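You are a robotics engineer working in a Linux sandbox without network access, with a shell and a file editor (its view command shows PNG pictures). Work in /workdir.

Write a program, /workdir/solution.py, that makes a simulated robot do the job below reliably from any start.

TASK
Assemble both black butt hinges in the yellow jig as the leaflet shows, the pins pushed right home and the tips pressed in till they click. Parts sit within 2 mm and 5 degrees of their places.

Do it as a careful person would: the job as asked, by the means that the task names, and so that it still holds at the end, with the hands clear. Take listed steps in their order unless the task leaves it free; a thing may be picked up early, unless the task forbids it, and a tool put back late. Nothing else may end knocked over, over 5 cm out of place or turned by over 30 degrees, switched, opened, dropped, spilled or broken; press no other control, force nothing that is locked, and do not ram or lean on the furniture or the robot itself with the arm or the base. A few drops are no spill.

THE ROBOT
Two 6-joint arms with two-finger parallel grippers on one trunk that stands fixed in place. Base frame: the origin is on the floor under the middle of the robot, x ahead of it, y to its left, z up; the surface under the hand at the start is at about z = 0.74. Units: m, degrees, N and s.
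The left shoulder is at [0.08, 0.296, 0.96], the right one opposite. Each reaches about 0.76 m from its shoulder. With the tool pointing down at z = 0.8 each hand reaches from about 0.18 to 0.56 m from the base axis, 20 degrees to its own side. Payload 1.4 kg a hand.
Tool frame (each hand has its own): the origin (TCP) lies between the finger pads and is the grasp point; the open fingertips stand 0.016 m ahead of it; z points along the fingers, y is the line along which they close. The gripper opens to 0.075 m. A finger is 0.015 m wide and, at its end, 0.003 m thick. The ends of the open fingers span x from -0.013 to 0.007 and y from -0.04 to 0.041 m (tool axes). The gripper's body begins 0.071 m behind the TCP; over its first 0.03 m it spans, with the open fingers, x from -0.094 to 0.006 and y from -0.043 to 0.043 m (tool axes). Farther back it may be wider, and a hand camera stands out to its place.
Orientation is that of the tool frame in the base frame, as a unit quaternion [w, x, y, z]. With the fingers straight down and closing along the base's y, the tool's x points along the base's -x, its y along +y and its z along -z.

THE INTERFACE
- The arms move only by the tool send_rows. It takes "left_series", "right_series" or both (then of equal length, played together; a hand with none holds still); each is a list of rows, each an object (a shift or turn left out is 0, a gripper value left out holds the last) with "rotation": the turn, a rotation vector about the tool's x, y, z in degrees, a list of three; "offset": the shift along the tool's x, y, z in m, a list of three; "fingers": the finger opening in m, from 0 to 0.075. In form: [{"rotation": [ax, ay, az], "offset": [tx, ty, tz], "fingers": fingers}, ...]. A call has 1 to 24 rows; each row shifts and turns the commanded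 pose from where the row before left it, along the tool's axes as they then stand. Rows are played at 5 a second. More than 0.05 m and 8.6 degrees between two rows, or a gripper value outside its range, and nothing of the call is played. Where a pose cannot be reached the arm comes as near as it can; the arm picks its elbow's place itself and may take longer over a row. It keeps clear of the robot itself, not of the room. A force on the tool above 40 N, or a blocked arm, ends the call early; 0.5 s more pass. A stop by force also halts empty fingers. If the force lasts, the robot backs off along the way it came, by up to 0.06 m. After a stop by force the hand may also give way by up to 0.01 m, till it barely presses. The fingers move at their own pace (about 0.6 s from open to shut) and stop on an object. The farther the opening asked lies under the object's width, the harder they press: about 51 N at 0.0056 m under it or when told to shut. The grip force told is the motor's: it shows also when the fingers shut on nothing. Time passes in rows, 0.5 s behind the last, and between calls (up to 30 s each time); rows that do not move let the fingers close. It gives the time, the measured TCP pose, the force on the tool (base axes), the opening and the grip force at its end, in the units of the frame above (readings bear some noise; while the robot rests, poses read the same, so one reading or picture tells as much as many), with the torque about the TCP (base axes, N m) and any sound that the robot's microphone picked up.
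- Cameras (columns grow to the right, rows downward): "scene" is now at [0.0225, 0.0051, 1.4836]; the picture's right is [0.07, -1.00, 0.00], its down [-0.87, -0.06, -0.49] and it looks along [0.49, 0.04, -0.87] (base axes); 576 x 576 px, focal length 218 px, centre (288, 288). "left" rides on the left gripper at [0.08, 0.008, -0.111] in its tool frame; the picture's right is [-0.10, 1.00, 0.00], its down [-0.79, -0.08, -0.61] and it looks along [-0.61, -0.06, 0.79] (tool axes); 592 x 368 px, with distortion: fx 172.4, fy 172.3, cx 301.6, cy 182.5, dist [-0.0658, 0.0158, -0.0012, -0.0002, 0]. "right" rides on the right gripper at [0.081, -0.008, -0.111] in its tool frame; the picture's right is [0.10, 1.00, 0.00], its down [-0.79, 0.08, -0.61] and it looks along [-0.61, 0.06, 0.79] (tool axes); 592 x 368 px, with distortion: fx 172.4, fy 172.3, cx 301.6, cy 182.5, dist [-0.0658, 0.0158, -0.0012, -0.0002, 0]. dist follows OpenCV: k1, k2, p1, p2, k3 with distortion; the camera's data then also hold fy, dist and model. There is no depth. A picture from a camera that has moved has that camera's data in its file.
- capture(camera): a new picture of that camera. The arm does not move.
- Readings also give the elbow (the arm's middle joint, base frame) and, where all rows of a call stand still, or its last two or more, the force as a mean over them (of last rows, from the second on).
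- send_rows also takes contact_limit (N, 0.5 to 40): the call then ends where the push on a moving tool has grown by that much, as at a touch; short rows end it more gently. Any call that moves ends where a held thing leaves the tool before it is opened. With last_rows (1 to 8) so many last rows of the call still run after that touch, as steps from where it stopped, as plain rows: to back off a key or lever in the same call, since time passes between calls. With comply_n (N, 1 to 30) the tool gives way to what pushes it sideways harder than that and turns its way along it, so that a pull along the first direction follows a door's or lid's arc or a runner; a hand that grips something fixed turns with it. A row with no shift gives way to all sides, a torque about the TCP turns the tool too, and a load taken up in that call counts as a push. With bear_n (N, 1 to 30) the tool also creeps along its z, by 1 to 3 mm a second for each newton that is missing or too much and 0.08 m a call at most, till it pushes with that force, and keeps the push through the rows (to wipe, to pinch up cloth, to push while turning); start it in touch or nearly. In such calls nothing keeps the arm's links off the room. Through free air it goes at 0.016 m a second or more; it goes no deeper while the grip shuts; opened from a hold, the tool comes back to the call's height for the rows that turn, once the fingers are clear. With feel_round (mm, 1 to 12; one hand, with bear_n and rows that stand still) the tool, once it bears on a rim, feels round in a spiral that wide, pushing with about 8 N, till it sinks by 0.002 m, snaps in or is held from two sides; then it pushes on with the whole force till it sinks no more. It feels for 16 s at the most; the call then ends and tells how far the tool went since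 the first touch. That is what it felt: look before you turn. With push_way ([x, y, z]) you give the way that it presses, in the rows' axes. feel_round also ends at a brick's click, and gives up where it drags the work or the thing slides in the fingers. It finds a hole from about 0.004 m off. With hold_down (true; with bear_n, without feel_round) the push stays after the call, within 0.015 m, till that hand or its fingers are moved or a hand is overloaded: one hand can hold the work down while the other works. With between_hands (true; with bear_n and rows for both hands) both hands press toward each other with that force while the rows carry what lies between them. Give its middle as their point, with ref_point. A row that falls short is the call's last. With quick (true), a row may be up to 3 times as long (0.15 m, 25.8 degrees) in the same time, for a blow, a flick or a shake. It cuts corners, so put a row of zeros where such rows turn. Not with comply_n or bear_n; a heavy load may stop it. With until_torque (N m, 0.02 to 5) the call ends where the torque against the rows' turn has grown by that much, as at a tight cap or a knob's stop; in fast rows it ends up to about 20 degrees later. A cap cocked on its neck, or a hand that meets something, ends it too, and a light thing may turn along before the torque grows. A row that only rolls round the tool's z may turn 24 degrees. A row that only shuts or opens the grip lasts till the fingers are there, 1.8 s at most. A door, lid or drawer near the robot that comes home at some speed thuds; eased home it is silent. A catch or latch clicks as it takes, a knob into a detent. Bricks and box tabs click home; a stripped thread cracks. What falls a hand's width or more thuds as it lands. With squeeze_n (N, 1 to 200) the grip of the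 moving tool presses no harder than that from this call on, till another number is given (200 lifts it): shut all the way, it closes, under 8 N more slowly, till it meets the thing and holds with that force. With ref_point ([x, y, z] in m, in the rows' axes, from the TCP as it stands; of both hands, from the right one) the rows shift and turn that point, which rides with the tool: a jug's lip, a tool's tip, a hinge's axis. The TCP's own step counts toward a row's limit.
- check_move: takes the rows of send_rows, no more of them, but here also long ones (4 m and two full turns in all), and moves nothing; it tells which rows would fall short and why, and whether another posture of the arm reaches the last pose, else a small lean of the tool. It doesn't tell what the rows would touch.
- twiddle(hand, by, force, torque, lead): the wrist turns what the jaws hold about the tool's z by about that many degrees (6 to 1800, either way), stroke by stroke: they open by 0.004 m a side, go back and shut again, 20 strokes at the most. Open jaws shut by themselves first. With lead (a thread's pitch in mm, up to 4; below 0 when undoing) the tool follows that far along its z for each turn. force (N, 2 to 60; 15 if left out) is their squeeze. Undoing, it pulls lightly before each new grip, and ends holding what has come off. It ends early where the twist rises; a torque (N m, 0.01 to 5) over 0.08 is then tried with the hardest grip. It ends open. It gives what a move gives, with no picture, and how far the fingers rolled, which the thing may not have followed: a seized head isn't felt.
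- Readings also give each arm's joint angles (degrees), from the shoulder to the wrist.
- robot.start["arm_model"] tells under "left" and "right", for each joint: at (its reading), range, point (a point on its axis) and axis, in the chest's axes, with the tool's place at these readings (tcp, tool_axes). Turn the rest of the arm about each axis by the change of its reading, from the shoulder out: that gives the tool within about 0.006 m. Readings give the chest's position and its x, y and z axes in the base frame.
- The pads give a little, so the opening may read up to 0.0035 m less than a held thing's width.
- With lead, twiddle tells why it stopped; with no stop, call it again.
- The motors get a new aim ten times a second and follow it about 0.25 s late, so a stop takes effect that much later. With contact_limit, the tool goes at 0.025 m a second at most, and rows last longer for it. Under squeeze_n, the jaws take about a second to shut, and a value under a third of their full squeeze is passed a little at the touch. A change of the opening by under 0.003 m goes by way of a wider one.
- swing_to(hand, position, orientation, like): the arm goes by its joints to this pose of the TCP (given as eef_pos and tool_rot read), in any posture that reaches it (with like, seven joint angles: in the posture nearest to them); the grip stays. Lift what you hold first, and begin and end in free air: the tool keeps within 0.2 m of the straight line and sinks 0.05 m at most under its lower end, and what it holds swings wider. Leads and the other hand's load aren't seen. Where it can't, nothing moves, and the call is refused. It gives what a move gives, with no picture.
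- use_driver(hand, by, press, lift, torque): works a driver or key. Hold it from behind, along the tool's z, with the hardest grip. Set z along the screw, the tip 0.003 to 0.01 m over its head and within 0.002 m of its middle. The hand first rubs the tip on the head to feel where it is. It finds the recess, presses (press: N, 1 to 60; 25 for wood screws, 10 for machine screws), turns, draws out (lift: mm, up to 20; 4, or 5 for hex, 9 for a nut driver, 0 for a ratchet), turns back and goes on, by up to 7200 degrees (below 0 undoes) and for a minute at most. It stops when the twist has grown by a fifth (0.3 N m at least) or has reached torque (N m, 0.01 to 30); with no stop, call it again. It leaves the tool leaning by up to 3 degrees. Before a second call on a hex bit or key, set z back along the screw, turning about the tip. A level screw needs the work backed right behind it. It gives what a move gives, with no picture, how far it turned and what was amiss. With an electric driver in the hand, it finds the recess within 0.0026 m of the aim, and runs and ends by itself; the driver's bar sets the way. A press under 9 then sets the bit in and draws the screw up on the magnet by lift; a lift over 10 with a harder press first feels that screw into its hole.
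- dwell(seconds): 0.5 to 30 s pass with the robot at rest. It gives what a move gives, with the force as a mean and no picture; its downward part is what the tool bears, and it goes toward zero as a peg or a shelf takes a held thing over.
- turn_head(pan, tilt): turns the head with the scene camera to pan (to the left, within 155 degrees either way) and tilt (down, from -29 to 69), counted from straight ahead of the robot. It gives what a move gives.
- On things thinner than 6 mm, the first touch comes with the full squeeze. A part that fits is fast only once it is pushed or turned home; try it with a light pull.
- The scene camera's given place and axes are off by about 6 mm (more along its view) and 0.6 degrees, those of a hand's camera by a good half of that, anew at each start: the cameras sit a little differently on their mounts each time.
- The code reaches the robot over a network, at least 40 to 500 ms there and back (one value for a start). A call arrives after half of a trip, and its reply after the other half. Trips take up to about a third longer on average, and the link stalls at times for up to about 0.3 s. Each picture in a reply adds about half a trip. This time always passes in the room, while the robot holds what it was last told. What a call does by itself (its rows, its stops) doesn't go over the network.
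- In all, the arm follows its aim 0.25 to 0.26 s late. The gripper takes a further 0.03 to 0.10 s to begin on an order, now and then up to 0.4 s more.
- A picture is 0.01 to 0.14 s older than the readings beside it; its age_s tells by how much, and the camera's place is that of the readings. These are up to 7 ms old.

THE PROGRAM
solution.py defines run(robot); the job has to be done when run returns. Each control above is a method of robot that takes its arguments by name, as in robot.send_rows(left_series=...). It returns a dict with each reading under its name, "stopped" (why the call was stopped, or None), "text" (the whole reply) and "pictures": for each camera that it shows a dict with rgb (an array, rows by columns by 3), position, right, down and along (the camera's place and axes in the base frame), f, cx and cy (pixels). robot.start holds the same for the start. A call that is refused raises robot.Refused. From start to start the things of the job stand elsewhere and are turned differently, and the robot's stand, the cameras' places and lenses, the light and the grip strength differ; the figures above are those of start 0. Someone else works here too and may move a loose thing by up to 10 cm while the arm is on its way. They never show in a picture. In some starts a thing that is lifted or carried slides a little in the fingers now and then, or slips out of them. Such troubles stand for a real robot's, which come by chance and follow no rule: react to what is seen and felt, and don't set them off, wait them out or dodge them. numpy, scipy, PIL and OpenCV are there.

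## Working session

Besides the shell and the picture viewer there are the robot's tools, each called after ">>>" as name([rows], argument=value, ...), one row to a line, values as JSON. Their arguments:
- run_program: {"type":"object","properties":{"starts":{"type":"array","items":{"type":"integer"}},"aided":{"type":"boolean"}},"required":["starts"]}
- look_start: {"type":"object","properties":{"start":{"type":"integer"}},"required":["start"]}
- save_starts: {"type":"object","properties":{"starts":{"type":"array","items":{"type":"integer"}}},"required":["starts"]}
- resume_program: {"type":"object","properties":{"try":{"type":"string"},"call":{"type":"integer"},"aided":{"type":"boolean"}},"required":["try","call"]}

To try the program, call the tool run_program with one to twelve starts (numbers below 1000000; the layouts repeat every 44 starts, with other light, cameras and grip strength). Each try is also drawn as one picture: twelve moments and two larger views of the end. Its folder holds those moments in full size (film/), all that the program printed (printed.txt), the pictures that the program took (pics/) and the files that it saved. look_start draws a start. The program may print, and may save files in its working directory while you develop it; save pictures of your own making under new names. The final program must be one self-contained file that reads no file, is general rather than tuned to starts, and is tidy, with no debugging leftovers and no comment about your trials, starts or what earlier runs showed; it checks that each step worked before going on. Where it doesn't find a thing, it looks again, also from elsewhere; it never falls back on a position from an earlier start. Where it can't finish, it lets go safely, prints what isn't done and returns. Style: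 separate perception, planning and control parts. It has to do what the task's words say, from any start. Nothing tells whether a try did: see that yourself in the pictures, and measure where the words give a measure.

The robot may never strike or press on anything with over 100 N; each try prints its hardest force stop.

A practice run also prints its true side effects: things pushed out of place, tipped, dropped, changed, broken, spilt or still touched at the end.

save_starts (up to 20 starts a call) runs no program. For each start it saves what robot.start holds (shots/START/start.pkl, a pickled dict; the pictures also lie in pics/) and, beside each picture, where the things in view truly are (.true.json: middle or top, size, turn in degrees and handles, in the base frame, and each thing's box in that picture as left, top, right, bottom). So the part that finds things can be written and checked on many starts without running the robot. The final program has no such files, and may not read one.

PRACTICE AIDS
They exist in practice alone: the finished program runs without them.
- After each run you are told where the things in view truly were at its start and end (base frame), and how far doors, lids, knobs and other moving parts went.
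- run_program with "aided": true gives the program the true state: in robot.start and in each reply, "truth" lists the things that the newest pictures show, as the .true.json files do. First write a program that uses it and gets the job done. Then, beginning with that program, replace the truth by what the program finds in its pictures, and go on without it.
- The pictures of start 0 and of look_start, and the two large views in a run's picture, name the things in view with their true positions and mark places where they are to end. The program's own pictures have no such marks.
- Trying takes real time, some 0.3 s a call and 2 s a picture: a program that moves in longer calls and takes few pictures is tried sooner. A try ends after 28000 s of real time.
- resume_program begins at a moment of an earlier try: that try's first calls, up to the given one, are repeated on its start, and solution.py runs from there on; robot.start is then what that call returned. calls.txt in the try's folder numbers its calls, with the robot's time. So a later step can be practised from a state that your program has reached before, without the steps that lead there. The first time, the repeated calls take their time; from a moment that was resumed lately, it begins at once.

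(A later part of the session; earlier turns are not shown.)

```bash
cd /workdir && ls && wc -l src/*.py dev/*.py
```

```text
dev
pics
runs
shots
solution.py
src
start0
    86 src/a_base.py
   240 src/b_shapes.py
   168 src/c_vision.py
   323 src/d_fit.py
   226 src/e_plan.py
   140 src/f_control.py
   485 src/g_job.py
    12 dev/build.py
    27 dev/fingfit.py
    74 dev/fingfit2.py
    23 dev/fric.py
    39 dev/full.py
   160 dev/geo.py
    16 dev/grid.py
    94 dev/harness.py
    19 dev/heads.py
    43 dev/kin.py
    42 dev/lib.py
    14 dev/logm.py
    15 dev/mont.py
   101 dev/refit.py
    24 dev/relook.py
    16 dev/show.py
     3 dev/stack.py
    15 dev/stats.py
    14 dev/sub.py
    13 dev/t_gap.py
    12 dev/x1.py
    20 dev/x2.py
    25 dev/x3.py
    83 dev/x4.py
   112 dev/x5.py
    53 dev/x6.py
  2737 total
```

```bash
cd /workdir && cat src/a_base.py src/b_shapes.py
```

```text
"""Assembles two butt hinges in their jig: for each nest two leaves, then the pin, then the tip.

The parts of this file, in order:
  geometry    rigid motions, and the shapes of the jig, the holders, the parts and the hand
  perception  the shapes are searched for in the pictures, and their edges fitted to them
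  planning    the arm's kinematics and errors, and the choice of grips and viewpoints
  control     the moves of one arm
  the job     the steps of the leaflet, each with its check
"""
import copy
import itertools

import cv2
import numpy as np
from scipy.linalg import eigvalsh
from scipy.ndimage import zoom
from scipy.optimize import linprog
from scipy.spatial import ConvexHull
from scipy.spatial.transform import Rotation

MM = 0.001
DEG = np.pi / 180
X, Y, Z = np.eye(3)


class Trouble(Exception):
    """A step did not go as planned."""


# ======================================================================================
# Geometry: rigid motions (4 x 4 matrices; a twist is a shift followed by a rotation vector)
# ======================================================================================

def unit(v):
    v = np.asarray(v, float)
    return v / np.maximum(np.linalg.norm(v, axis=-1, keepdims=True), 1e-12)


def rot(vector):
    return cv2.Rodrigues(np.asarray(vector, float))[0]


def rot_vector(matrix):
    return Rotation.from_matrix(matrix).as_rotvec()


def pose(position=(0, 0, 0), axes=None):
    out = np.eye(4)
    out[:3, 3] = position
    if axes is not None:
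        out[:3, :3] = axes
    return out


def inverse(a):
    return pose(-a[:3, :3].T @ a[:3, 3], a[:3, :3].T)


def apply(a, points):
    return np.asarray(points, float) @ a[:3, :3].T + a[:3, 3]


def shifted(a, shift):
    return pose(a[:3, 3] + shift, a[:3, :3])


def twisted(a, twist):
    """The pose shifted, and turned about its own origin, along the outer axes."""
    return pose(a[:3, 3] + twist[:3], rot(twist[3:]) @ a[:3, :3])


def turned_about(a, point, vector):
    return pose(point, rot(vector)) @ shifted(a, -np.asarray(point))


def twist_between(a, b):
    return np.r_[b[:3, 3] - a[:3, 3], rot_vector(b[:3, :3] @ a[:3, :3].T)]


def heading(a):
    return np.arctan2(a[1, 0], a[0, 0])


def spread(shifts, turns, axes=np.eye(3)):
    """Root of a twist's covariance, from its deviations in mm and degrees along the given axes."""
    return np.kron(np.eye(2), axes) * np.r_[np.ones(3) * shifts * MM, np.ones(3) * turns * DEG]


# ======================================================================================
# Geometry: the shapes, made of convex pieces (sizes in mm; a hinge's axis runs along y)
# ======================================================================================

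TABLE_Z = 0.74
TABLE, YELLOW, SHADED, MIRRORED, STEEL, BLACK, WOOD, BRASS, HIDDEN = range(9)

KNUCKLE_RADIUS = 6.5 * MM
KNUCKLE_PITCH = 20.25 * MM
HINGE_HALF_LENGTH = 50 * MM
PLATE_THICKNESS = 3 * MM
HEAD_LENGTH = 16.5 * MM
PIN_LENGTH = 92 * MM
STEM_LENGTH = 6.5 * MM
NESTS = np.array([(55, 0, 30.5), (-65, 0, 30.5)]) * MM      # hinge axes in the jig, far nest first

# A finger's outline as its camera sees it, in tool axes; y counts outward from the gap.
FINGER_OUTLINE = np.array([(-36.9, 1.25, -20), (-6.3, -0.25, 13.85), (5.15, 0.15, 15.8), (5.9, 2.75, 16),
                           (6.15, 7.6, -11.7), (6.55, 22.35, -48)]) * MM


class Solid:
    """A convex piece of a body, in one paint."""

    def __init__(self, corners, paint):
        self.corners, self.paint = np.asarray(corners, float) * MM, paint
        hull = ConvexHull(self.corners)
        keys = np.round(hull.equations * [1, 1, 1, 10], 4) + 0.0
        _, first, face = np.unique(keys, axis=0, return_index=True, return_inverse=True)
        face = face.ravel()
        self.planes, self.volume = hull.equations[first], hull.volume
        edges = np.array([(*np.delete(hull.simplices[i], k), face[i], face[j])
                          for i, around in enumerate(hull.neighbors) for k, j in enumerate(around)
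                          if face[i] < face[j]])
        self.ends, self.faces = edges[:, :2], edges[:, 2:]
        self.centre = (self.corners.min(0) + self.corners.max(0)) / 2
        self.radius = np.linalg.norm(self.corners - self.centre, axis=1).max()

    def hit(self, eyes, rays):
        """Which rays meet the solid, how far from their eyes, and the normals of the faces met."""
        to_centre = self.centre - eyes
        along = np.sum(rays * to_centre, axis=1)
        near = np.flatnonzero((np.sum(to_centre ** 2, axis=1) - along ** 2 < self.radius ** 2)
                              & (along > -self.radius))
        slope = rays[near] @ self.planes[:, :3].T
        slope[slope == 0] = 1e-12
        reach = -self.heights(eyes[near] if len(eyes) > 1 else eyes) / slope
        enter = np.where(slope < 0, reach, 0)
        met = enter.max(axis=1) < np.where(slope > 0, reach, np.inf).min(axis=1)
        return near[met], enter[met].max(axis=1), self.planes[enter[met].argmax(axis=1), :3]

    def heights(self, points):
        """How far the points lie outside each face."""
        return points @ self.planes[:, :3].T + self.planes[:, 3]


class Body:
    """A rigid thing and where it is thought to be."""

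    def __init__(self, name, shape, place):
        self.name, self.shape, self.pose = name, shape, place

    def at(self, place):
        return Body(self.name, self.shape, place)

    def corners(self):
        return apply(self.pose, np.concatenate([solid.corners for solid in self.shape]))

    def centre(self):
        """The centre of mass."""
        return apply(self.pose, np.average([solid.centre for solid in self.shape], axis=0,
                                           weights=[solid.volume for solid in self.shape]))

    def distances(self, points):
        """About how far the points lie from the body; below zero inside it."""
        own = apply(inverse(self.pose), points)
        return np.min([solid.heights(own).max(axis=1) for solid in self.shape], axis=0)


def cast(eyes, rays, bodies):
    """Depth, paint and normal of what each ray meets first; the table lies behind all."""
    eyes = np.atleast_2d(eyes)
    depth = np.where(rays[:, 2] < 0, (TABLE_Z - eyes[:, 2]) / np.minimum(rays[:, 2], -1e-9), np.inf)
    paint, normals = np.full(len(rays), TABLE), np.tile(Z, (len(rays), 1))
    for body in bodies:
        own_eyes, own_rays = apply(inverse(body.pose), eyes), rays @ body.pose[:3, :3]
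        for solid in body.shape:
            met, reach, faces = solid.hit(own_eyes, own_rays)
            front = reach < depth[met]
            met = met[front]
            depth[met], paint[met], normals[met] = reach[front], solid.paint, faces[front] @ body.pose[:3, :3].T
    return depth, paint, normals


def render(eye, rays, bodies):
    """Depth and look along each ray: upright yellow faces lie in shade, and steel mirrors the yellow."""
    depth, paint, normals = cast(eye, rays, bodies)
    paint[(paint == YELLOW) & (normals[:, 2] < 0.5)] = SHADED
    steel = np.flatnonzero((paint == STEEL) & (normals[:, 2] < 0.9))
    if len(steel):
        rays, normals = rays[steel], normals[steel]
        bounced = rays - 2 * normals * np.sum(rays * normals, axis=1, keepdims=True)
        beyond = cast(eye + rays * depth[steel, None] + 0.01 * MM * normals, bounced, bodies)[1]
        paint[steel[beyond == YELLOW]] = MIRRORED
    return depth, paint


def box(xs, ys, zs, paint):
    return Solid(list(itertools.product(xs, ys, zs)), paint)


def round_piece(profile, paint):
    """A piece turned about y, from (y, radius) pairs."""
    angles = (np.arange(20) + 0.5) * np.pi / 10
    return Solid([(1.006 * r * np.cos(a), y, 1.006 * r * np.sin(a)) for y, r in profile for a in angles], paint)


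def bolt(x, y, radius, zs, sides):
    angles = np.arange(sides) * 2 * np.pi / sides
    return Solid([(x + radius * np.cos(a), y + radius * np.sin(a), z) for z in zs for a in angles], BLACK)


def board(half_x, half_y):
    """The wooden foot of a holder, screwed down at two corners."""
    return [box((-half_x, half_x), (-half_y, half_y), (0, 7.45), WOOD),
            *(bolt(s * (half_x - 7.5), -s * (half_y - 7.6), 4.4, (7.45, 8.45), 12) for s in (-1, 1))]


def slab(middle, half, zs):
    """A yellow block with bevelled top edges."""
    return Solid([(*(middle + corner * (np.array(half) - inset)), z)
                  for corner in np.array([(1, 1), (1, -1), (-1, 1), (-1, -1)])
                  for inset, z in ((0, zs[0]), (0, zs[1] - 0.6), (0.6, zs[1]))], YELLOW)


def jig_shape():
    def wall(foot, top, flare):
        return [(0, foot), (0, top - 4.3), (flare, top), (7.3, top), (7.3, foot)]

    shape = [slab((0, 0), (119.9, 85.85), (1.6, 8))]
    shape += [bolt(x, y, 6.2, (8, 13), 6) for x in (-108.6, 108.6) for y in (-74.8, 74.8)]
    for middle, side in itertools.product((60.1, -59.9), (-1, 1)):
        shape.append(slab((middle, side * 33.7), (48.85, 16.2), (8, 24)))
        for end, inner in ((1, 16), (-1, 26.2)):
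            shape.append(Solid([(middle + end * (41.7 + out), side * y, z)
                                for out, z in wall(24, 31, 2.35) for y in (18.9, 49.5)], STEEL))
            shape.append(Solid([(middle + end * x, side * (50.75 + out), z)
                                for out, z in wall(8, 32.15, 2.7) for x in (inner, 49)], STEEL))
    return shape


def tray_shape():
    return board(84.7, 134.5) + [box((-71.5, 66), (middle + side * 18.8, middle + side * 44.2), (7.45, 18), WOOD)
                                 for middle in (-67, 67) for side in (-1, 1)]


def pin_rack_shape():
    return board(44.7, 65.7) + [box((x - 4, x + 4), (y - 4, y + 4), (7.45, 21.3), WOOD)
                                for x in (-24, 24) for y in (-30, 38)]


def tip_rack_shape():
    return board(21.6, 54.7) + [box((-4, 4), (y - 7, y + 7), (7.45, 17), WOOD) for y in (-28, 28)]


def leaf_shape(width, knuckles):
    """The plate, which runs to x = width, then the knuckles, then the webs that join them."""
    inner, spans = np.copysign(7.8, width), [(20.3 * k - 9.35, 20.3 * k + 9.35) for k in knuckles]
    return [box((inner, width), (-50, 50), (-6.5, -3.35), BLACK),
            *(round_piece([(y, 6.15) for y in span], BLACK) for span in spans),
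            *(box((0, inner), span, (-6.5, -3.35), BLACK) for span in spans)]


def button_shape(way, length, taper):
    """A pin or a tip: its origin is at the shoulder, and its shank runs the given way along y."""
    return [round_piece([(0, 6.4), (-way * 12.4, 6.4), (-way * 15, 5.2), (-way * 16.2, 2.6)], BRASS),
            round_piece([(0, 2.8), (way * (length - taper), 2.8), (way * length, 1.3)], BRASS)]


def hand_shape(gap, margin=0.0):
    """The fingers and the gripper's body, grown by a margin."""
    def section(z, back, inner, outer, side):
        return [(x, side * (gap / 2 / MM + y), z) for x in (back - 1.4 * margin, 6.1 + margin)
                for y in (inner - margin, outer + margin)]

    levels = [(16 + margin, -4.4, 0, 2.8), (-11.7, -29.4, 0.9, 7.6), (-66, -78, 2.5, 30)]
    fingers = [Solid(section(*low, side) + section(*high, side), HIDDEN)
               for side in (-1, 1) for low, high in zip(levels, levels[1:])]
    return fingers + [box((-100, 12), (-60, 60), (-200, -56), HIDDEN)]


JIG, TRAY, PIN_RACK, TIP_RACK = "jig", "leaf tray", "pin rack", "tip rack"
LEAF3, LEAF2, PIN, TIP = "three-knuckle leaf", "two-knuckle leaf", "pin", "tip"
SHAPES = {JIG: jig_shape(), TRAY: tray_shape(), PIN_RACK: pin_rack_shape(), TIP_RACK: tip_rack_shape(),
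          LEAF3: leaf_shape(46.2, (-2, 0, 2)), LEAF2: leaf_shape(-35.65, (-1, 1)),
          PIN: button_shape(1, 91.7, 5), TIP: button_shape(-1, 6, 2.3)}
LEAVES = (LEAF3, LEAF2)

# Each kind of part has a holder, with two slots.
HOLDERS = {LEAF3: TRAY, LEAF2: TRAY, PIN: PIN_RACK, TIP: TIP_RACK}
SLOTS = {LEAF3: [(21.8, -67, 24.5), (21.8, 67, 24.5)], LEAF2: [(-25.5, -67, 24.5), (-25.5, 67, 24.5)],
         PIN: [(-24, -40, 24.3), (24, -40, 24.3)], TIP: [(0, -35, 23.3), (0, 21, 23.3)]}

# The space behind the jig, where the leaflet leans back; the hands keep out of it.
LEAFLET_SPACE = [Solid([(x, y, z) for z in (0, 270) for x in (125 + 0.3 * z, 450) for y in (-350, 350)], HIDDEN)]


def body_of(name, place):
    return Body(name, SHAPES[name], place)


def underside(name):
    """Points on which a part can rest, in its own axes."""
    corners = np.concatenate([solid.corners for solid in SHAPES[name]])
    low, high = corners.min(axis=0) + 0.3 * MM, corners.max(axis=0) - 0.3 * MM
    xs = np.linspace(low[0], high[0], 12) if name in LEAVES else [0]
    below = np.array([(x, y, -0.02) for x in xs for y in np.linspace(low[1], high[1], 30)])
    depth = cast(below, np.tile(Z, (len(below), 1)), [body_of(name, pose())])[0]
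    return (below + depth[:, None].clip(0, 1) * Z)[depth < 1]


UNDERSIDES = {name: underside(name) for name in HOLDERS}


def rested(name, place, scene):
    """The part at that spot, lowered and tilted till it rests on what lies under it."""
    body = body_of(name, place)
    roll = 0.25 if name in LEAVES else 0
    for _ in range(4):
        points, centre = apply(body.pose, UNDERSIDES[name]), body.centre()
        gaps = cast(points + 0.1 * Z, np.tile(-Z, (len(points), 1)), scene)[0] - 0.1
        axes = unit(body.pose[:3, :2].T * [1, 1, 0])
        rises = np.column_stack([np.ones(len(points)), *(np.cross(axis, points - centre)[:, 2] for axis in axes)])
        move = linprog([1, 0, 0], -rises, gaps, bounds=[(None, None), (-0.25, 0.25), (-roll, roll)]).x
        body.pose = shifted(turned_about(body.pose, centre, move[1:] @ axes), move[0] * Z)
        if np.abs(move[1:]).max() < 0.5 * DEG:
            break
    return body
```

```bash
cd /workdir && cat src/c_vision.py src/d_fit.py
```

```text
# ======================================================================================
# Perception: pictures, and the edges of the known shapes in them
# ======================================================================================

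# Lightness and warmth of each paint, against the table's.
PAINT_LOOK = np.array([(0, 0), (0.03, 0.66), (-0.07, 0.73), (-0.02, 0.48), (0.04, 0.02), (-0.15, -0.03), (0, 0.33),
                       (0.06, 0.6), (0, 0)])


class Picture:
    """A picture with its lens; pose is the camera's place, first as read and then as fitted."""

    def __init__(self, shot):
        self.focal = np.array([shot["f"], shot.get("fy", shot["f"])], float)
        self.centre = np.array([shot["cx"], shot["cy"]], float) - 0.5
        self.dist = np.array(shot.get("dist", np.zeros(5)), float)
        axes = Rotation.from_matrix(np.column_stack([shot["right"], shot["down"], shot["along"]])).as_matrix()
        self.pose = pose(shot["position"], axes)
        self.rgb = balance(np.asarray(shot["rgb"], np.float32))
        self.size = np.array(self.rgb.shape[1::-1])
        self.look = appearance(cv2.GaussianBlur(self.rgb, (0, 0), 0.6))

    def project(self, points):
        local = (points - self.pose[:3, 3]) @ self.pose[:3, :3]
        flat = np.clip(local[..., :2] / np.maximum(local[..., 2:], 1e-3), -3, 3)
        x, y = flat[..., 0], flat[..., 1]
        k1, k2, p1, p2, k3 = self.dist
        r2 = x * x + y * y
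        radial = 1 + r2 * (k1 + r2 * (k2 + r2 * k3))
        bent = np.stack([x * radial + 2 * p1 * x * y + p2 * (r2 + 2 * x * x),
                         y * radial + 2 * p2 * x * y + p1 * (r2 + 2 * y * y)], -1)
        return bent * self.focal + self.centre

    def rays(self, pixels):
        flat = (np.asarray(pixels, float).reshape(-1, 1, 2) - self.centre) / self.focal
        if len(flat):
            flat = cv2.undistortPointsIter(flat, np.eye(3), self.dist, None, None, (cv2.TERM_CRITERIA_COUNT, 12, 0))
        return unit(np.c_[flat[:, 0], np.ones(len(flat))]) @ self.pose[:3, :3].T

    def on_level(self, pixels, height):
        rays, eye = self.rays(pixels), self.pose[:3, 3]
        return eye + rays * ((height - eye[2]) / np.minimum(rays[:, 2], -1e-3))[:, None]

    def shows(self, pixels, margin=3):
        return np.all((pixels > margin) & (pixels < self.size - 1 - margin), axis=-1)


def balance(rgb):
    """Takes out the colour cast; most of what the cameras see is grey."""
    pixels = rgb[::4, ::4].reshape(-1, 3)
    pixels = pixels[(pixels.min(axis=1) > 35) & (pixels.max(axis=1) < 235)]
    tints = pixels / pixels.mean(axis=1, keepdims=True)
    grey = tints[np.abs(tints - 1).max(axis=1, initial=0) < 0.2]
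    return rgb / np.median(grey, axis=0) if len(grey) > 50 else rgb


def appearance(rgb):
    """Lightness and warmth (yellow against blue) of each pixel; warmth hardly changes in shadow."""
    warm = (0.65 * rgb[..., 0] + 0.35 * rgb[..., 1]) + 8
    return np.stack([0.25 * np.log(warm), 1 - (rgb[..., 2] + 8) / warm], -1).astype(np.float32)


def sample(image, pixels):
    pixels = pixels.astype(np.float32)
    return cv2.remap(image, pixels[..., 0], pixels[..., 1], cv2.INTER_CUBIC, borderMode=cv2.BORDER_REPLICATE)


def profiles(image, pixels, across, offsets):
    """The image along a short line across each edge point, smoothed a little along the edge."""
    spots = pixels[:, None] + across[:, None] * offsets[:, None]
    along = (across[:, ::-1] * [1, -1])[:, None]
    return sum(sample(image, spots + k * along) for k in (-1, 0, 1)) / 3


def edge_offsets(rgb, pixels, across):
    """How far across from each point the colour is halfway between the edge's two sides."""
    offsets = np.arange(-2.5, 2.6, 0.25)
    colours = profiles(rgb, pixels, across, offsets)
    colours = colours - 0.6 * colours.mean(axis=2, keepdims=True)
    change = unit(colours[:, -4] - colours[:, 3])
    middles = offsets[1:] - 0.125
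    slope = np.maximum(np.einsum("nkc,nc->nk", np.diff(colours, axis=1), change), 0)
    slope = slope ** 2 * np.exp(-0.5 * (middles / 2.0) ** 2) + 1e-9
    return slope @ middles / slope.sum(axis=1)


def edge_slopes(picture, points, across, pivot):
    """Pixels that edge points move across their edges, for a twist about a pivot."""
    pixels = picture.project(points)
    by_shift = np.stack([np.sum((picture.project(points + 1e-5 * axis) - pixels) * across, axis=1)
                         for axis in np.eye(3)], 1) / 1e-5
    return np.c_[by_shift, np.cross(points - pivot, by_shift)]


class Outline:
    """Points on those edges of a body where the picture should change from one paint to another."""

    def __init__(self, picture, body, scene, spacing=3.0):
        eye = picture.pose[:3, 3]
        own_eye = apply(inverse(body.pose), eye)
        segments = []
        for solid in body.shape:
            front = (solid.heights(own_eye) > 0)[solid.faces]
            shown = front.any(axis=1) if solid.paint in (YELLOW, STEEL) else front[:, 0] != front[:, 1]
            segments.append(solid.corners[solid.ends[shown]])
        segments = np.concatenate(segments)
        ends = picture.project(apply(body.pose, segments))
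        length = np.minimum(np.linalg.norm(ends[:, 1] - ends[:, 0], axis=1), 600)
        count = np.maximum(np.round(length / spacing), 1).astype(int)
        which = np.repeat(np.arange(len(count)), count)
        share = (np.arange(len(which)) - np.repeat(np.cumsum(count) - count, count) + 0.5) / count[which]
        run = segments[which, 1] - segments[which, 0]
        points = segments[which, 0] + share[:, None] * run
        placed = apply(body.pose, points)
        pixels = picture.project(placed)
        along = unit(picture.project(apply(body.pose, points + 1e-4 * unit(run))) - pixels)
        across = along[:, ::-1] * [1, -1]
        keep = np.flatnonzero(picture.shows(pixels) & ((placed - eye) @ picture.pose[:3, 2] > 0.02))

        sides = pixels[keep, None] + across[keep, None] * np.array([-1.5, -0.3, 0.3, 1.5])[:, None]
        depth, paint = render(eye, picture.rays(sides), scene)
        depth, paint = depth.reshape(-1, 4), paint.reshape(-1, 4)
        step = PAINT_LOOK[paint[:, 2]] - PAINT_LOOK[paint[:, 1]]
        good = ((depth[:, 1:3].min(axis=1) > np.linalg.norm(placed[keep] - eye, axis=1) - 2.5 * MM)
                & (paint[:, 0] == paint[:, 1]) & (paint[:, 2] == paint[:, 3])
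                & (np.linalg.norm(step, axis=1) > 0.05) & np.all(paint != HIDDEN, axis=1))
        keep = keep[good]
        self.body, self.points, self.across = body, points[keep], across[keep]
        self.step, self.paints = step[good], paint[good, 1:3]
        self.weight = np.minimum(length / count / spacing, 1)[which][keep]

    def pixels(self, picture):
        return picture.project(apply(self.body.pose, self.points))

    def response(self, picture, reach):
        """How well the picture steps in the expected way, at half pixels across each edge point."""
        offsets = np.arange(-reach - 1, reach + 1.1, 0.5)
        look = profiles(picture.look, self.pixels(picture), self.across, offsets)
        slope = np.einsum("nkc,nc->nk", look[:, 4:] - look[:, :-4], self.step)
        return offsets[2:-2], slope / np.sum(self.step ** 2, axis=1, keepdims=True)

    def match(self, picture, reach):
        """Finds the edge next to each point; sets where it lies and how clear it is."""
        self.found = self.pixels(picture)
        self.clear = np.zeros(len(self.points))
        if not len(self.points):
            return
        offsets, response = self.response(picture, reach)
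        middle = response[:, 1:-1]
        peaks = np.where((middle >= response[:, :-2]) & (middle > response[:, 2:]), middle, 0)
        best = np.argmax(np.minimum(peaks, 0.6) * np.exp(-0.5 * (offsets[1:-1] / reach) ** 2), axis=1)
        self.clear = np.clip((peaks[np.arange(len(best)), best] - 0.08) / 0.25, 0, 1)
        found = self.found + self.across * offsets[1:-1][best, None]
        self.found = found + self.across * edge_offsets(picture.rgb, found, self.across)[:, None]

    def misses(self, picture):
        return np.sum((self.found - self.pixels(picture)) * self.across, axis=1)

    def gradient(self, picture, pivot):
        return edge_slopes(picture, apply(self.body.pose, self.points), self.across, pivot)

    def support(self, picture):
        """The share of the outline that the picture confirms, for the direction in which it is least."""
        good = self.clear * (np.abs(self.misses(picture)) < 1.0)
        weighted = self.across.T * self.weight
        return eigvalsh((weighted * good) @ self.across + 0.4 * np.eye(2), weighted @ self.across + np.eye(2))[0]


# ======================================================================================
# Perception: fitting the camera's pose and the parts' poses to a picture
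# ======================================================================================

class Unknown:
    """A body whose pose a fit may change, by a twist about a pivot with a known spread."""

    def __init__(self, body, root, pivot=None, held=False):
        self.body, self.root, self.held = body, root, held
        self.mean = body.pose
        self.pivot = body.pose[:3, 3] if pivot is None else pivot
        self.steps = np.zeros(6)

    def motion(self):
        twist = self.root @ self.steps
        return shifted(turned_about(pose(), self.pivot, twist[3:]), twist[:3])


def lying(body, shift=1.5, turn=1.5):
    """A thing at rest that may have moved by about so many mm and degrees; a tilted one may also sink or rock."""
    if body.pose[2, 2] > np.cos(1 * DEG):
        return Unknown(body, spread(np.array([shift, shift, 0.05]), np.array([0.03, 0.03, turn])))
    return Unknown(body, spread(np.array([shift, shift, 0.6 * shift]),
                                np.array([turn, turn if body.name in LEAVES else 0.01, turn]), body.pose[:3, :3]),
                   body.centre())


def in_hand(part, tool, doubt):
    """A held part may have slid and swivelled between the pads."""
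    across, along = tool[:3, 1], part.pose[:3, 1]
    axes = np.column_stack([across, along, np.cross(across, along)])
    pivot = part.pose[:3, 3] + along * ((apply(tool, (0, 0, 12 * MM)) - part.pose[:3, 3]) @ along)
    turns = {PIN: (0.3, 0.01, 0.5), TIP: (1.0, 0.01, 0.5)}.get(part.name, (2.0 * doubt, 2.0 * doubt, 0.5))
    return Unknown(part, spread(np.array([0.3, 1.2 * doubt, 1.2 * doubt]), np.array(turns), axes), pivot, held=True)


class View:
    """One picture, with the hand (or head) that took it."""

    def __init__(self, picture, carrier, mount, scene, unknowns):
        self.picture, self.carrier, self.mount = picture, carrier, mount
        self.scene = scene + [carrier.body]
        self.unknowns, self.outlines = unknowns, {}
        self.covariance = carrier.root @ carrier.root.T
        self.update()

    def update(self):
        carried = self.carrier.motion()
        self.carrier.body.pose = carried @ self.carrier.mean
        self.picture.pose = self.carrier.body.pose @ self.mount
        for unknown in self.unknowns:
            unknown.body.pose = (carried if unknown.held else pose()) @ unknown.motion() @ unknown.mean

    def slopes(self, outline, unknown):
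        """Pixels that the outline moves across itself for each step of an unknown."""
        pivot = apply(unknown.body.pose @ inverse(unknown.mean), unknown.pivot)
        slopes = outline.gradient(self.picture, pivot) @ unknown.root
        return -slopes if unknown is self.carrier else slopes

    def search(self, unknown, bodies):
        """Tries many poses of an unknown, so that the fit begins at the right edges."""
        outlines = [Outline(self.picture, body, self.scene, 4.0) for body in bodies]
        outlines = [outline for outline in outlines if len(outline.points)]
        if not outlines:
            return
        slopes = np.concatenate([self.slopes(outline, unknown) for outline in outlines])
        blur = np.percentile(np.linalg.norm(slopes, axis=1), 80)
        if blur < 0.8:
            return
        reach = int(min(4 * blur + 2, 45))
        response = np.concatenate([np.clip(outline.response(self.picture, reach)[1], 0, 0.5) * outline.weight[:, None]
                                   for outline in outlines]).astype(np.float32)
        random = np.random.default_rng(len(slopes))
        mean, scatter = np.zeros(6), 1.5 * np.eye(6)
        for width in np.geomspace(np.clip(0.6 * blur, 1.2, 6), 1.2, 5):
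            smooth = np.pad(cv2.GaussianBlur(response, (0, 0), sigmaX=width, sigmaY=0.01), ((0, 0), (1, 1)))
            trials = random.multivariate_normal(mean, scatter, 1500)
            cells = np.clip((2 * (trials @ slopes.T + reach) + 1.5).astype(int), 0, smooth.shape[1] - 1)
            scores = (smooth[np.arange(len(slopes)), cells].sum(axis=1)
                      - 0.1 * np.sum((trials + unknown.steps) ** 2, axis=1))
            best = trials[np.argsort(-scores)[:50]]
            mean, scatter = best.mean(axis=0), 1.5 * np.cov(best.T)
        unknown.steps = unknown.steps + best[0]
        self.update()

    def refine(self, bodies, reaches):
        """Least squares on the edges of the bodies, for the camera and all unknowns together."""
        unknowns = [self.carrier] + self.unknowns
        for reach in reaches:
            self.outlines = {body: Outline(self.picture, body, self.scene) for body in bodies}
            for outline in self.outlines.values():
                outline.match(self.picture, reach)
            for _ in range(3):
                normal = np.eye(6 * len(unknowns))
                pull = -np.concatenate([unknown.steps for unknown in unknowns])
                for body, outline in self.outlines.items():
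                    own = [unknown for unknown in unknowns if unknown.body is body]
                    moving = own if own and own[0].held else own + [self.carrier]
                    rows = np.hstack([self.slopes(outline, unknown) if unknown in moving
                                      else np.zeros((len(outline.points), 6)) for unknown in unknowns])
                    misses = outline.misses(self.picture)
                    weights = outline.weight * outline.clear / ((0.3 * reach) ** 2 + misses ** 2)
                    normal += rows.T @ (rows * weights[:, None])
                    pull += rows.T @ (weights * misses)
                for unknown, step in zip(unknowns, np.linalg.solve(normal, pull).reshape(-1, 6)):
                    unknown.steps = unknown.steps + step
                self.update()
            self.covariance = self.carrier.root @ np.linalg.inv(normal)[:6, :6] @ self.carrier.root.T

    def fit(self, anchors=()):
        """Finds the camera's true pose from bodies whose poses are known, and then the unknowns."""
        if anchors:
            self.search(self.carrier, anchors)
            self.refine(anchors, (4, 3, 2))
        for unknown in self.unknowns:
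            self.search(unknown, [unknown.body])
        self.refine([*anchors, *(unknown.body for unknown in self.unknowns)], (3, 2, 2))
        return self

    def with_part(self, body, shift, turn):
        """The view, its camera taken as known, with one more body fitted into it."""
        steady = Unknown(self.carrier.body, np.zeros((6, 6)))
        return View(self.picture, steady, self.mount, self.scene[:-1] + [body], [lying(body, shift, turn)]).fit()

    def support(self, body):
        return self.outlines[body].support(self.picture)

    def size(self, body):
        """How much of the body's outline the picture should show."""
        return self.outlines[body].weight.sum()


def with_point_seen(picture, pin, across):
    """A held pin's pose, swivelled about its head till its point lies where the shank ends in the picture."""
    head, across = apply(pin.pose, -HEAD_LENGTH / 2 * Y), across * np.sign(across @ pin.pose[:3, 0])
    poses = [turned_about(pin.pose, head, angle * across) for angle in np.arange(-8, 8.1, 0.25) * DEG]
    ends = np.array([apply(place, PIN_LENGTH * Y) + 1.2 * MM * Z for place in poses])
    if ends[0, 2] > ends[-1, 2]:
        poses, ends = poses[::-1], ends[::-1]
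    look = sample(picture.look, picture.project(ends)[None])[0] * [2, 1]
    change = np.linalg.norm(look[4:] - look[:-4], axis=1)
    peaks = np.flatnonzero((change[:-1] > 0.12) & (change[:-1] >= change[1:]))
    return poses[peaks[0] + 2] if len(peaks) else pin.pose


def head_gap(picture, seat, outward):
    """How far from its seat a head begins: there the hinge's top turns from black to brass."""
    toward = unit(np.cross(np.cross(outward, picture.pose[:3, 3] - seat), outward))
    ring = np.array([rot(angle * outward) @ toward for angle in np.linspace(-40, 40, 11) * DEG]) * KNUCKLE_RADIUS
    along = np.arange(-30, 25, 0.25) * MM
    colours = sample(picture.rgb, picture.project(seat + along[:, None, None] * outward + ring)).mean(axis=1)
    warm = np.convolve(appearance(colours)[:, 1] > 0.3, np.ones(20), "valid")[10:] == 20
    if not warm.any():
        raise Trouble("the hinge's end is not to be seen")
    around = slice(np.argmax(warm), np.argmax(warm) + 21)
    yellow = np.maximum.accumulate(colours[around] @ (0.5, 0.5, -1))
    return np.interp((yellow[0] + yellow[-1]) / 2, yellow, along[around])


def calibrate(mount, shots):
    """Where a camera truly sits on its hand, from the fingers' outline in (picture, gap) pairs."""
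    shares = np.concatenate([k + (np.arange(count) + 0.5) / count for k, count in enumerate((16, 3, 2, 8, 12))])

    def outline(gap, ahead=0.0):
        one = np.stack([np.interp(shares + ahead, np.arange(6), column) for column in FINGER_OUTLINE.T], 1)
        return np.r_[one + gap / 2 * Y, (one + gap / 2 * Y) * [1, -1, 1]]

    shifts = np.array(list(itertools.product(np.arange(-12, 12.1, 1.2), repeat=3))) * MM
    scores = -0.05 * np.sum((shifts / (4 * MM)) ** 2, axis=1)
    for picture, gap in shots:
        picture.pose = mount
        light = np.log(picture.rgb + 10)
        edges = np.linalg.norm(np.dstack([cv2.Sobel(light, -1, *way) / 8 for way in ((1, 0), (0, 1))]), axis=2)
        edges = cv2.GaussianBlur(np.minimum(edges, 0.1), (0, 0), 0.8)
        scores = scores + sample(edges, picture.project(outline(gap) - shifts[:, None])).sum(axis=1)

    root = spread(3.5, 0.35)
    steps = np.linalg.solve(root, np.r_[shifts[np.argmax(scores)], 0, 0, 0])
    confirmed = []
    for reach in (3, 2, 2, 1.5, 1.5):
        normal, pull, confirmed = np.eye(6), -steps, []
        for picture, gap in shots:
            picture.pose = twisted(mount, root @ steps)
            points = outline(gap)
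            pixels = picture.project(points)
            across = unit(picture.project(outline(gap, 0.01)) - pixels)[:, ::-1] * [1, -1]
            offsets = np.arange(-reach - 0.75, reach + 0.8, 0.25)
            light = np.log(np.maximum(profiles(picture.rgb, pixels, across, offsets), 0) + 10)
            contrast, offsets = np.linalg.norm(light[:, 6:] - light[:, :-6], axis=2), offsets[3:-3]
            best = np.argmax(np.minimum(contrast, 0.3 + 0.05 * contrast) * np.exp(-0.5 * (offsets / reach) ** 2), axis=1)
            misses = offsets[best] + edge_offsets(picture.rgb, pixels + across * offsets[best, None], across)
            clear = np.clip((contrast[np.arange(len(best)), best] - 0.08) / 0.2, 0, 1)
            rows = -edge_slopes(picture, points, across, picture.pose[:3, 3]) @ root
            weights = clear / ((0.25 * reach) ** 2 + misses ** 2)
            normal += rows.T @ (rows * weights[:, None])
            pull = pull + rows.T @ (weights * misses)
            confirmed.append(clear * (np.abs(misses) < 0.6))
        steps = steps + np.linalg.solve(normal, pull)
    if np.max(confirmed, axis=0).mean() < 0.6:
        raise Trouble("a hand camera does not show its fingers clearly")
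    return twisted(mount, root @ steps)


# ======================================================================================
# Perception: searching a picture for a kind of thing
# ======================================================================================

def ramp(value, low, high):
    return np.clip((value - low) / (high - low), 0, 1)


def evidence(picture, paint):
    """For each pixel, how much it looks like the paint."""
    light, warmth = picture.look[..., 0], picture.look[..., 1]
    if paint == WOOD:
        return ramp(warmth, 0.1, 0.22) * ramp(warmth, 0.6, 0.5)
    if paint == BLACK:
        around = cv2.morphologyEx(cv2.medianBlur(light, 5), cv2.MORPH_CLOSE, np.ones((91, 91), np.uint8))
        return ramp(around - light, 0.03, 0.1) * ramp(warmth, 0.2, 0.08)
    return ramp(warmth, 0.42, 0.55)


def top_view(shape, turn, cell, size):
    image = np.zeros((size, size), np.uint8)
    for solid in shape:
        corners = (solid.corners @ rot(turn * Z).T)[:, :2] / cell + size // 2
        cv2.fillConvexPoly(image, cv2.convexHull(np.round(16 * corners[:, ::-1]).astype(np.int32)), 255, cv2.LINE_AA, 4)
    return image.astype(np.float32) / 255


def likely_places(picture, field, shape, level, middle, span, turns, cell, count):
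    """Poses at which the shape, seen from above, covers the most evidence and has the least around it."""
    steps = np.arange(-span, span, cell)
    grid = np.stack(np.broadcast_arrays(middle[0] + steps[:, None], middle[1] + steps, level), -1)
    pixels = picture.project(grid)
    flat = sample(field.astype(np.float32), pixels) * picture.shows(pixels, 0)
    extent = np.abs(np.concatenate([solid.corners for solid in shape])[:, :2]).max(axis=0)
    size = 2 * int(np.linalg.norm(extent) / cell) + 11
    scores = []
    for turn in turns:
        inside = top_view(shape, turn, cell, size)
        ring = cv2.dilate(inside, np.ones((7, 7), np.uint8)) - inside
        scores.append(cv2.filter2D(flat, -1, inside / inside.sum() - 0.7 * ring / ring.sum(),
                                   borderType=cv2.BORDER_CONSTANT))
    scores, best_turn = np.max(scores, axis=0), np.argmax(scores, axis=0)
    places = []
    for _ in range(count):
        at = np.unravel_index(np.argmax(scores), scores.shape)
        if scores[at] < 0.2:
            break
        places.append(pose(grid[at], rot(turns[best_turn[at]] * Z)))
        scores[np.linalg.norm(grid - grid[at], axis=-1) < 12 * MM] = 0
    return places


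def find_fixtures(picture):
    """The jig and the three holders, from a picture of the head camera."""
    fixtures = {}
    head = Unknown(Body("head", [], picture.pose), np.zeros((6, 6)))
    rows, columns = np.indices(picture.rgb.shape[:2])
    ground = picture.on_level(np.c_[columns.ravel(), rows.ravel()], TABLE_Z + 7 * MM)
    free = np.ones(rows.shape, bool)
    for name, paint in ((JIG, YELLOW), (TRAY, WOOD), (PIN_RACK, WOOD), (TIP_RACK, WOOD)):
        found = []
        for place in likely_places(picture, evidence(picture, paint) * free, SHAPES[name][:1], TABLE_Z + 10 * MM,
                                   (0.4, 0.0), 0.7, np.arange(-30, 31, 5) * DEG, 4 * MM, 3):
            body = body_of(name, shifted(place, -10 * MM * Z))
            view = View(picture, head, pose(), [*fixtures.values(), body], [lying(body, 6, 3)]).fit()
            found.append((view.support(body), body))
        support, body = max(found, key=lambda pair: pair[0], default=(0, None))
        if support < 0.4:
            raise Trouble(f"the {name} is not to be seen")
        fixtures[name] = body
        free &= (body.distances(ground) > 25 * MM).reshape(free.shape)
    return fixtures


def resting_choices(picture, guess, scene):
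    """The ways in which a part can rest so that the picture shows it where the guess lies."""
    seen, choices = picture.project(guess.centre()), []
    for level in TABLE_Z + np.array([22, 5, 13, 30, 38]) * MM:
        body = rested(guess.name, shifted(guess.pose, picture.on_level(seen, level)[0] - guess.centre()), scene)
        if abs(body.centre()[2] - level) < 6 * MM:
            body.pose = shifted(body.pose, picture.on_level(seen, body.centre()[2])[0] - body.centre())
            if all(np.abs(body.corners() - other.corners()).max() > 3 * MM for other in choices):
                choices.append(body)
    return choices


def fit_resting(view, body):
    """Fits a part to the picture, lets it come to rest there and fits it again; yields each result with its merit."""
    for shift, turn in ((3.5, 4), (1.5, 2)):
        trial = view.with_part(body, shift, turn * (3 if body.name == TIP else 1))
        if trial.support(body) < 0.4:
            return
        if trial.support(body) > 0.6:
            yield trial.size(body) * (trial.support(body) - 0.5), body
        body = rested(body.name, body.pose, view.scene[:-1])


def find_parts(view, names, middle):
    """The loose parts of these kinds that a registered picture from above shows."""
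    picture = view.picture
    rows, columns = np.mgrid[1:picture.size[1]:3, 1:picture.size[0]:3]
    paints = cast(picture.pose[:3, 3], picture.rays(np.c_[columns.ravel(), rows.ravel()]), view.scene)[1]
    paints = cv2.resize(paints.reshape(rows.shape).astype(np.uint8), tuple(picture.size), interpolation=cv2.INTER_NEAREST)
    found = []
    for name in names:
        paint = SHAPES[name][0].paint
        alike = np.isin(paints, (HIDDEN, BLACK) if paint == BLACK else (HIDDEN, YELLOW, BRASS)).astype(np.uint8)
        field = evidence(picture, paint) * (1 - cv2.dilate(alike, np.ones((3, 3), np.uint8)))
        for place in likely_places(picture, field, SHAPES[name], TABLE_Z + 20 * MM, middle, 0.22,
                                   np.arange(0, 360, 6) * DEG, 2 * MM, 6):
            for body in resting_choices(picture, body_of(name, place), view.scene[:-1]):
                found += fit_resting(view, body)
    parts = []
    for _, body in sorted(found, key=lambda pair: -pair[0]):
        seen = picture.project(np.array([apply(body.pose, solid.centre) for solid in body.shape]))
        if np.all(cast(picture.pose[:3, 3], picture.rays(seen), parts)[1] == TABLE):
            parts.append(body)
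    return parts
```

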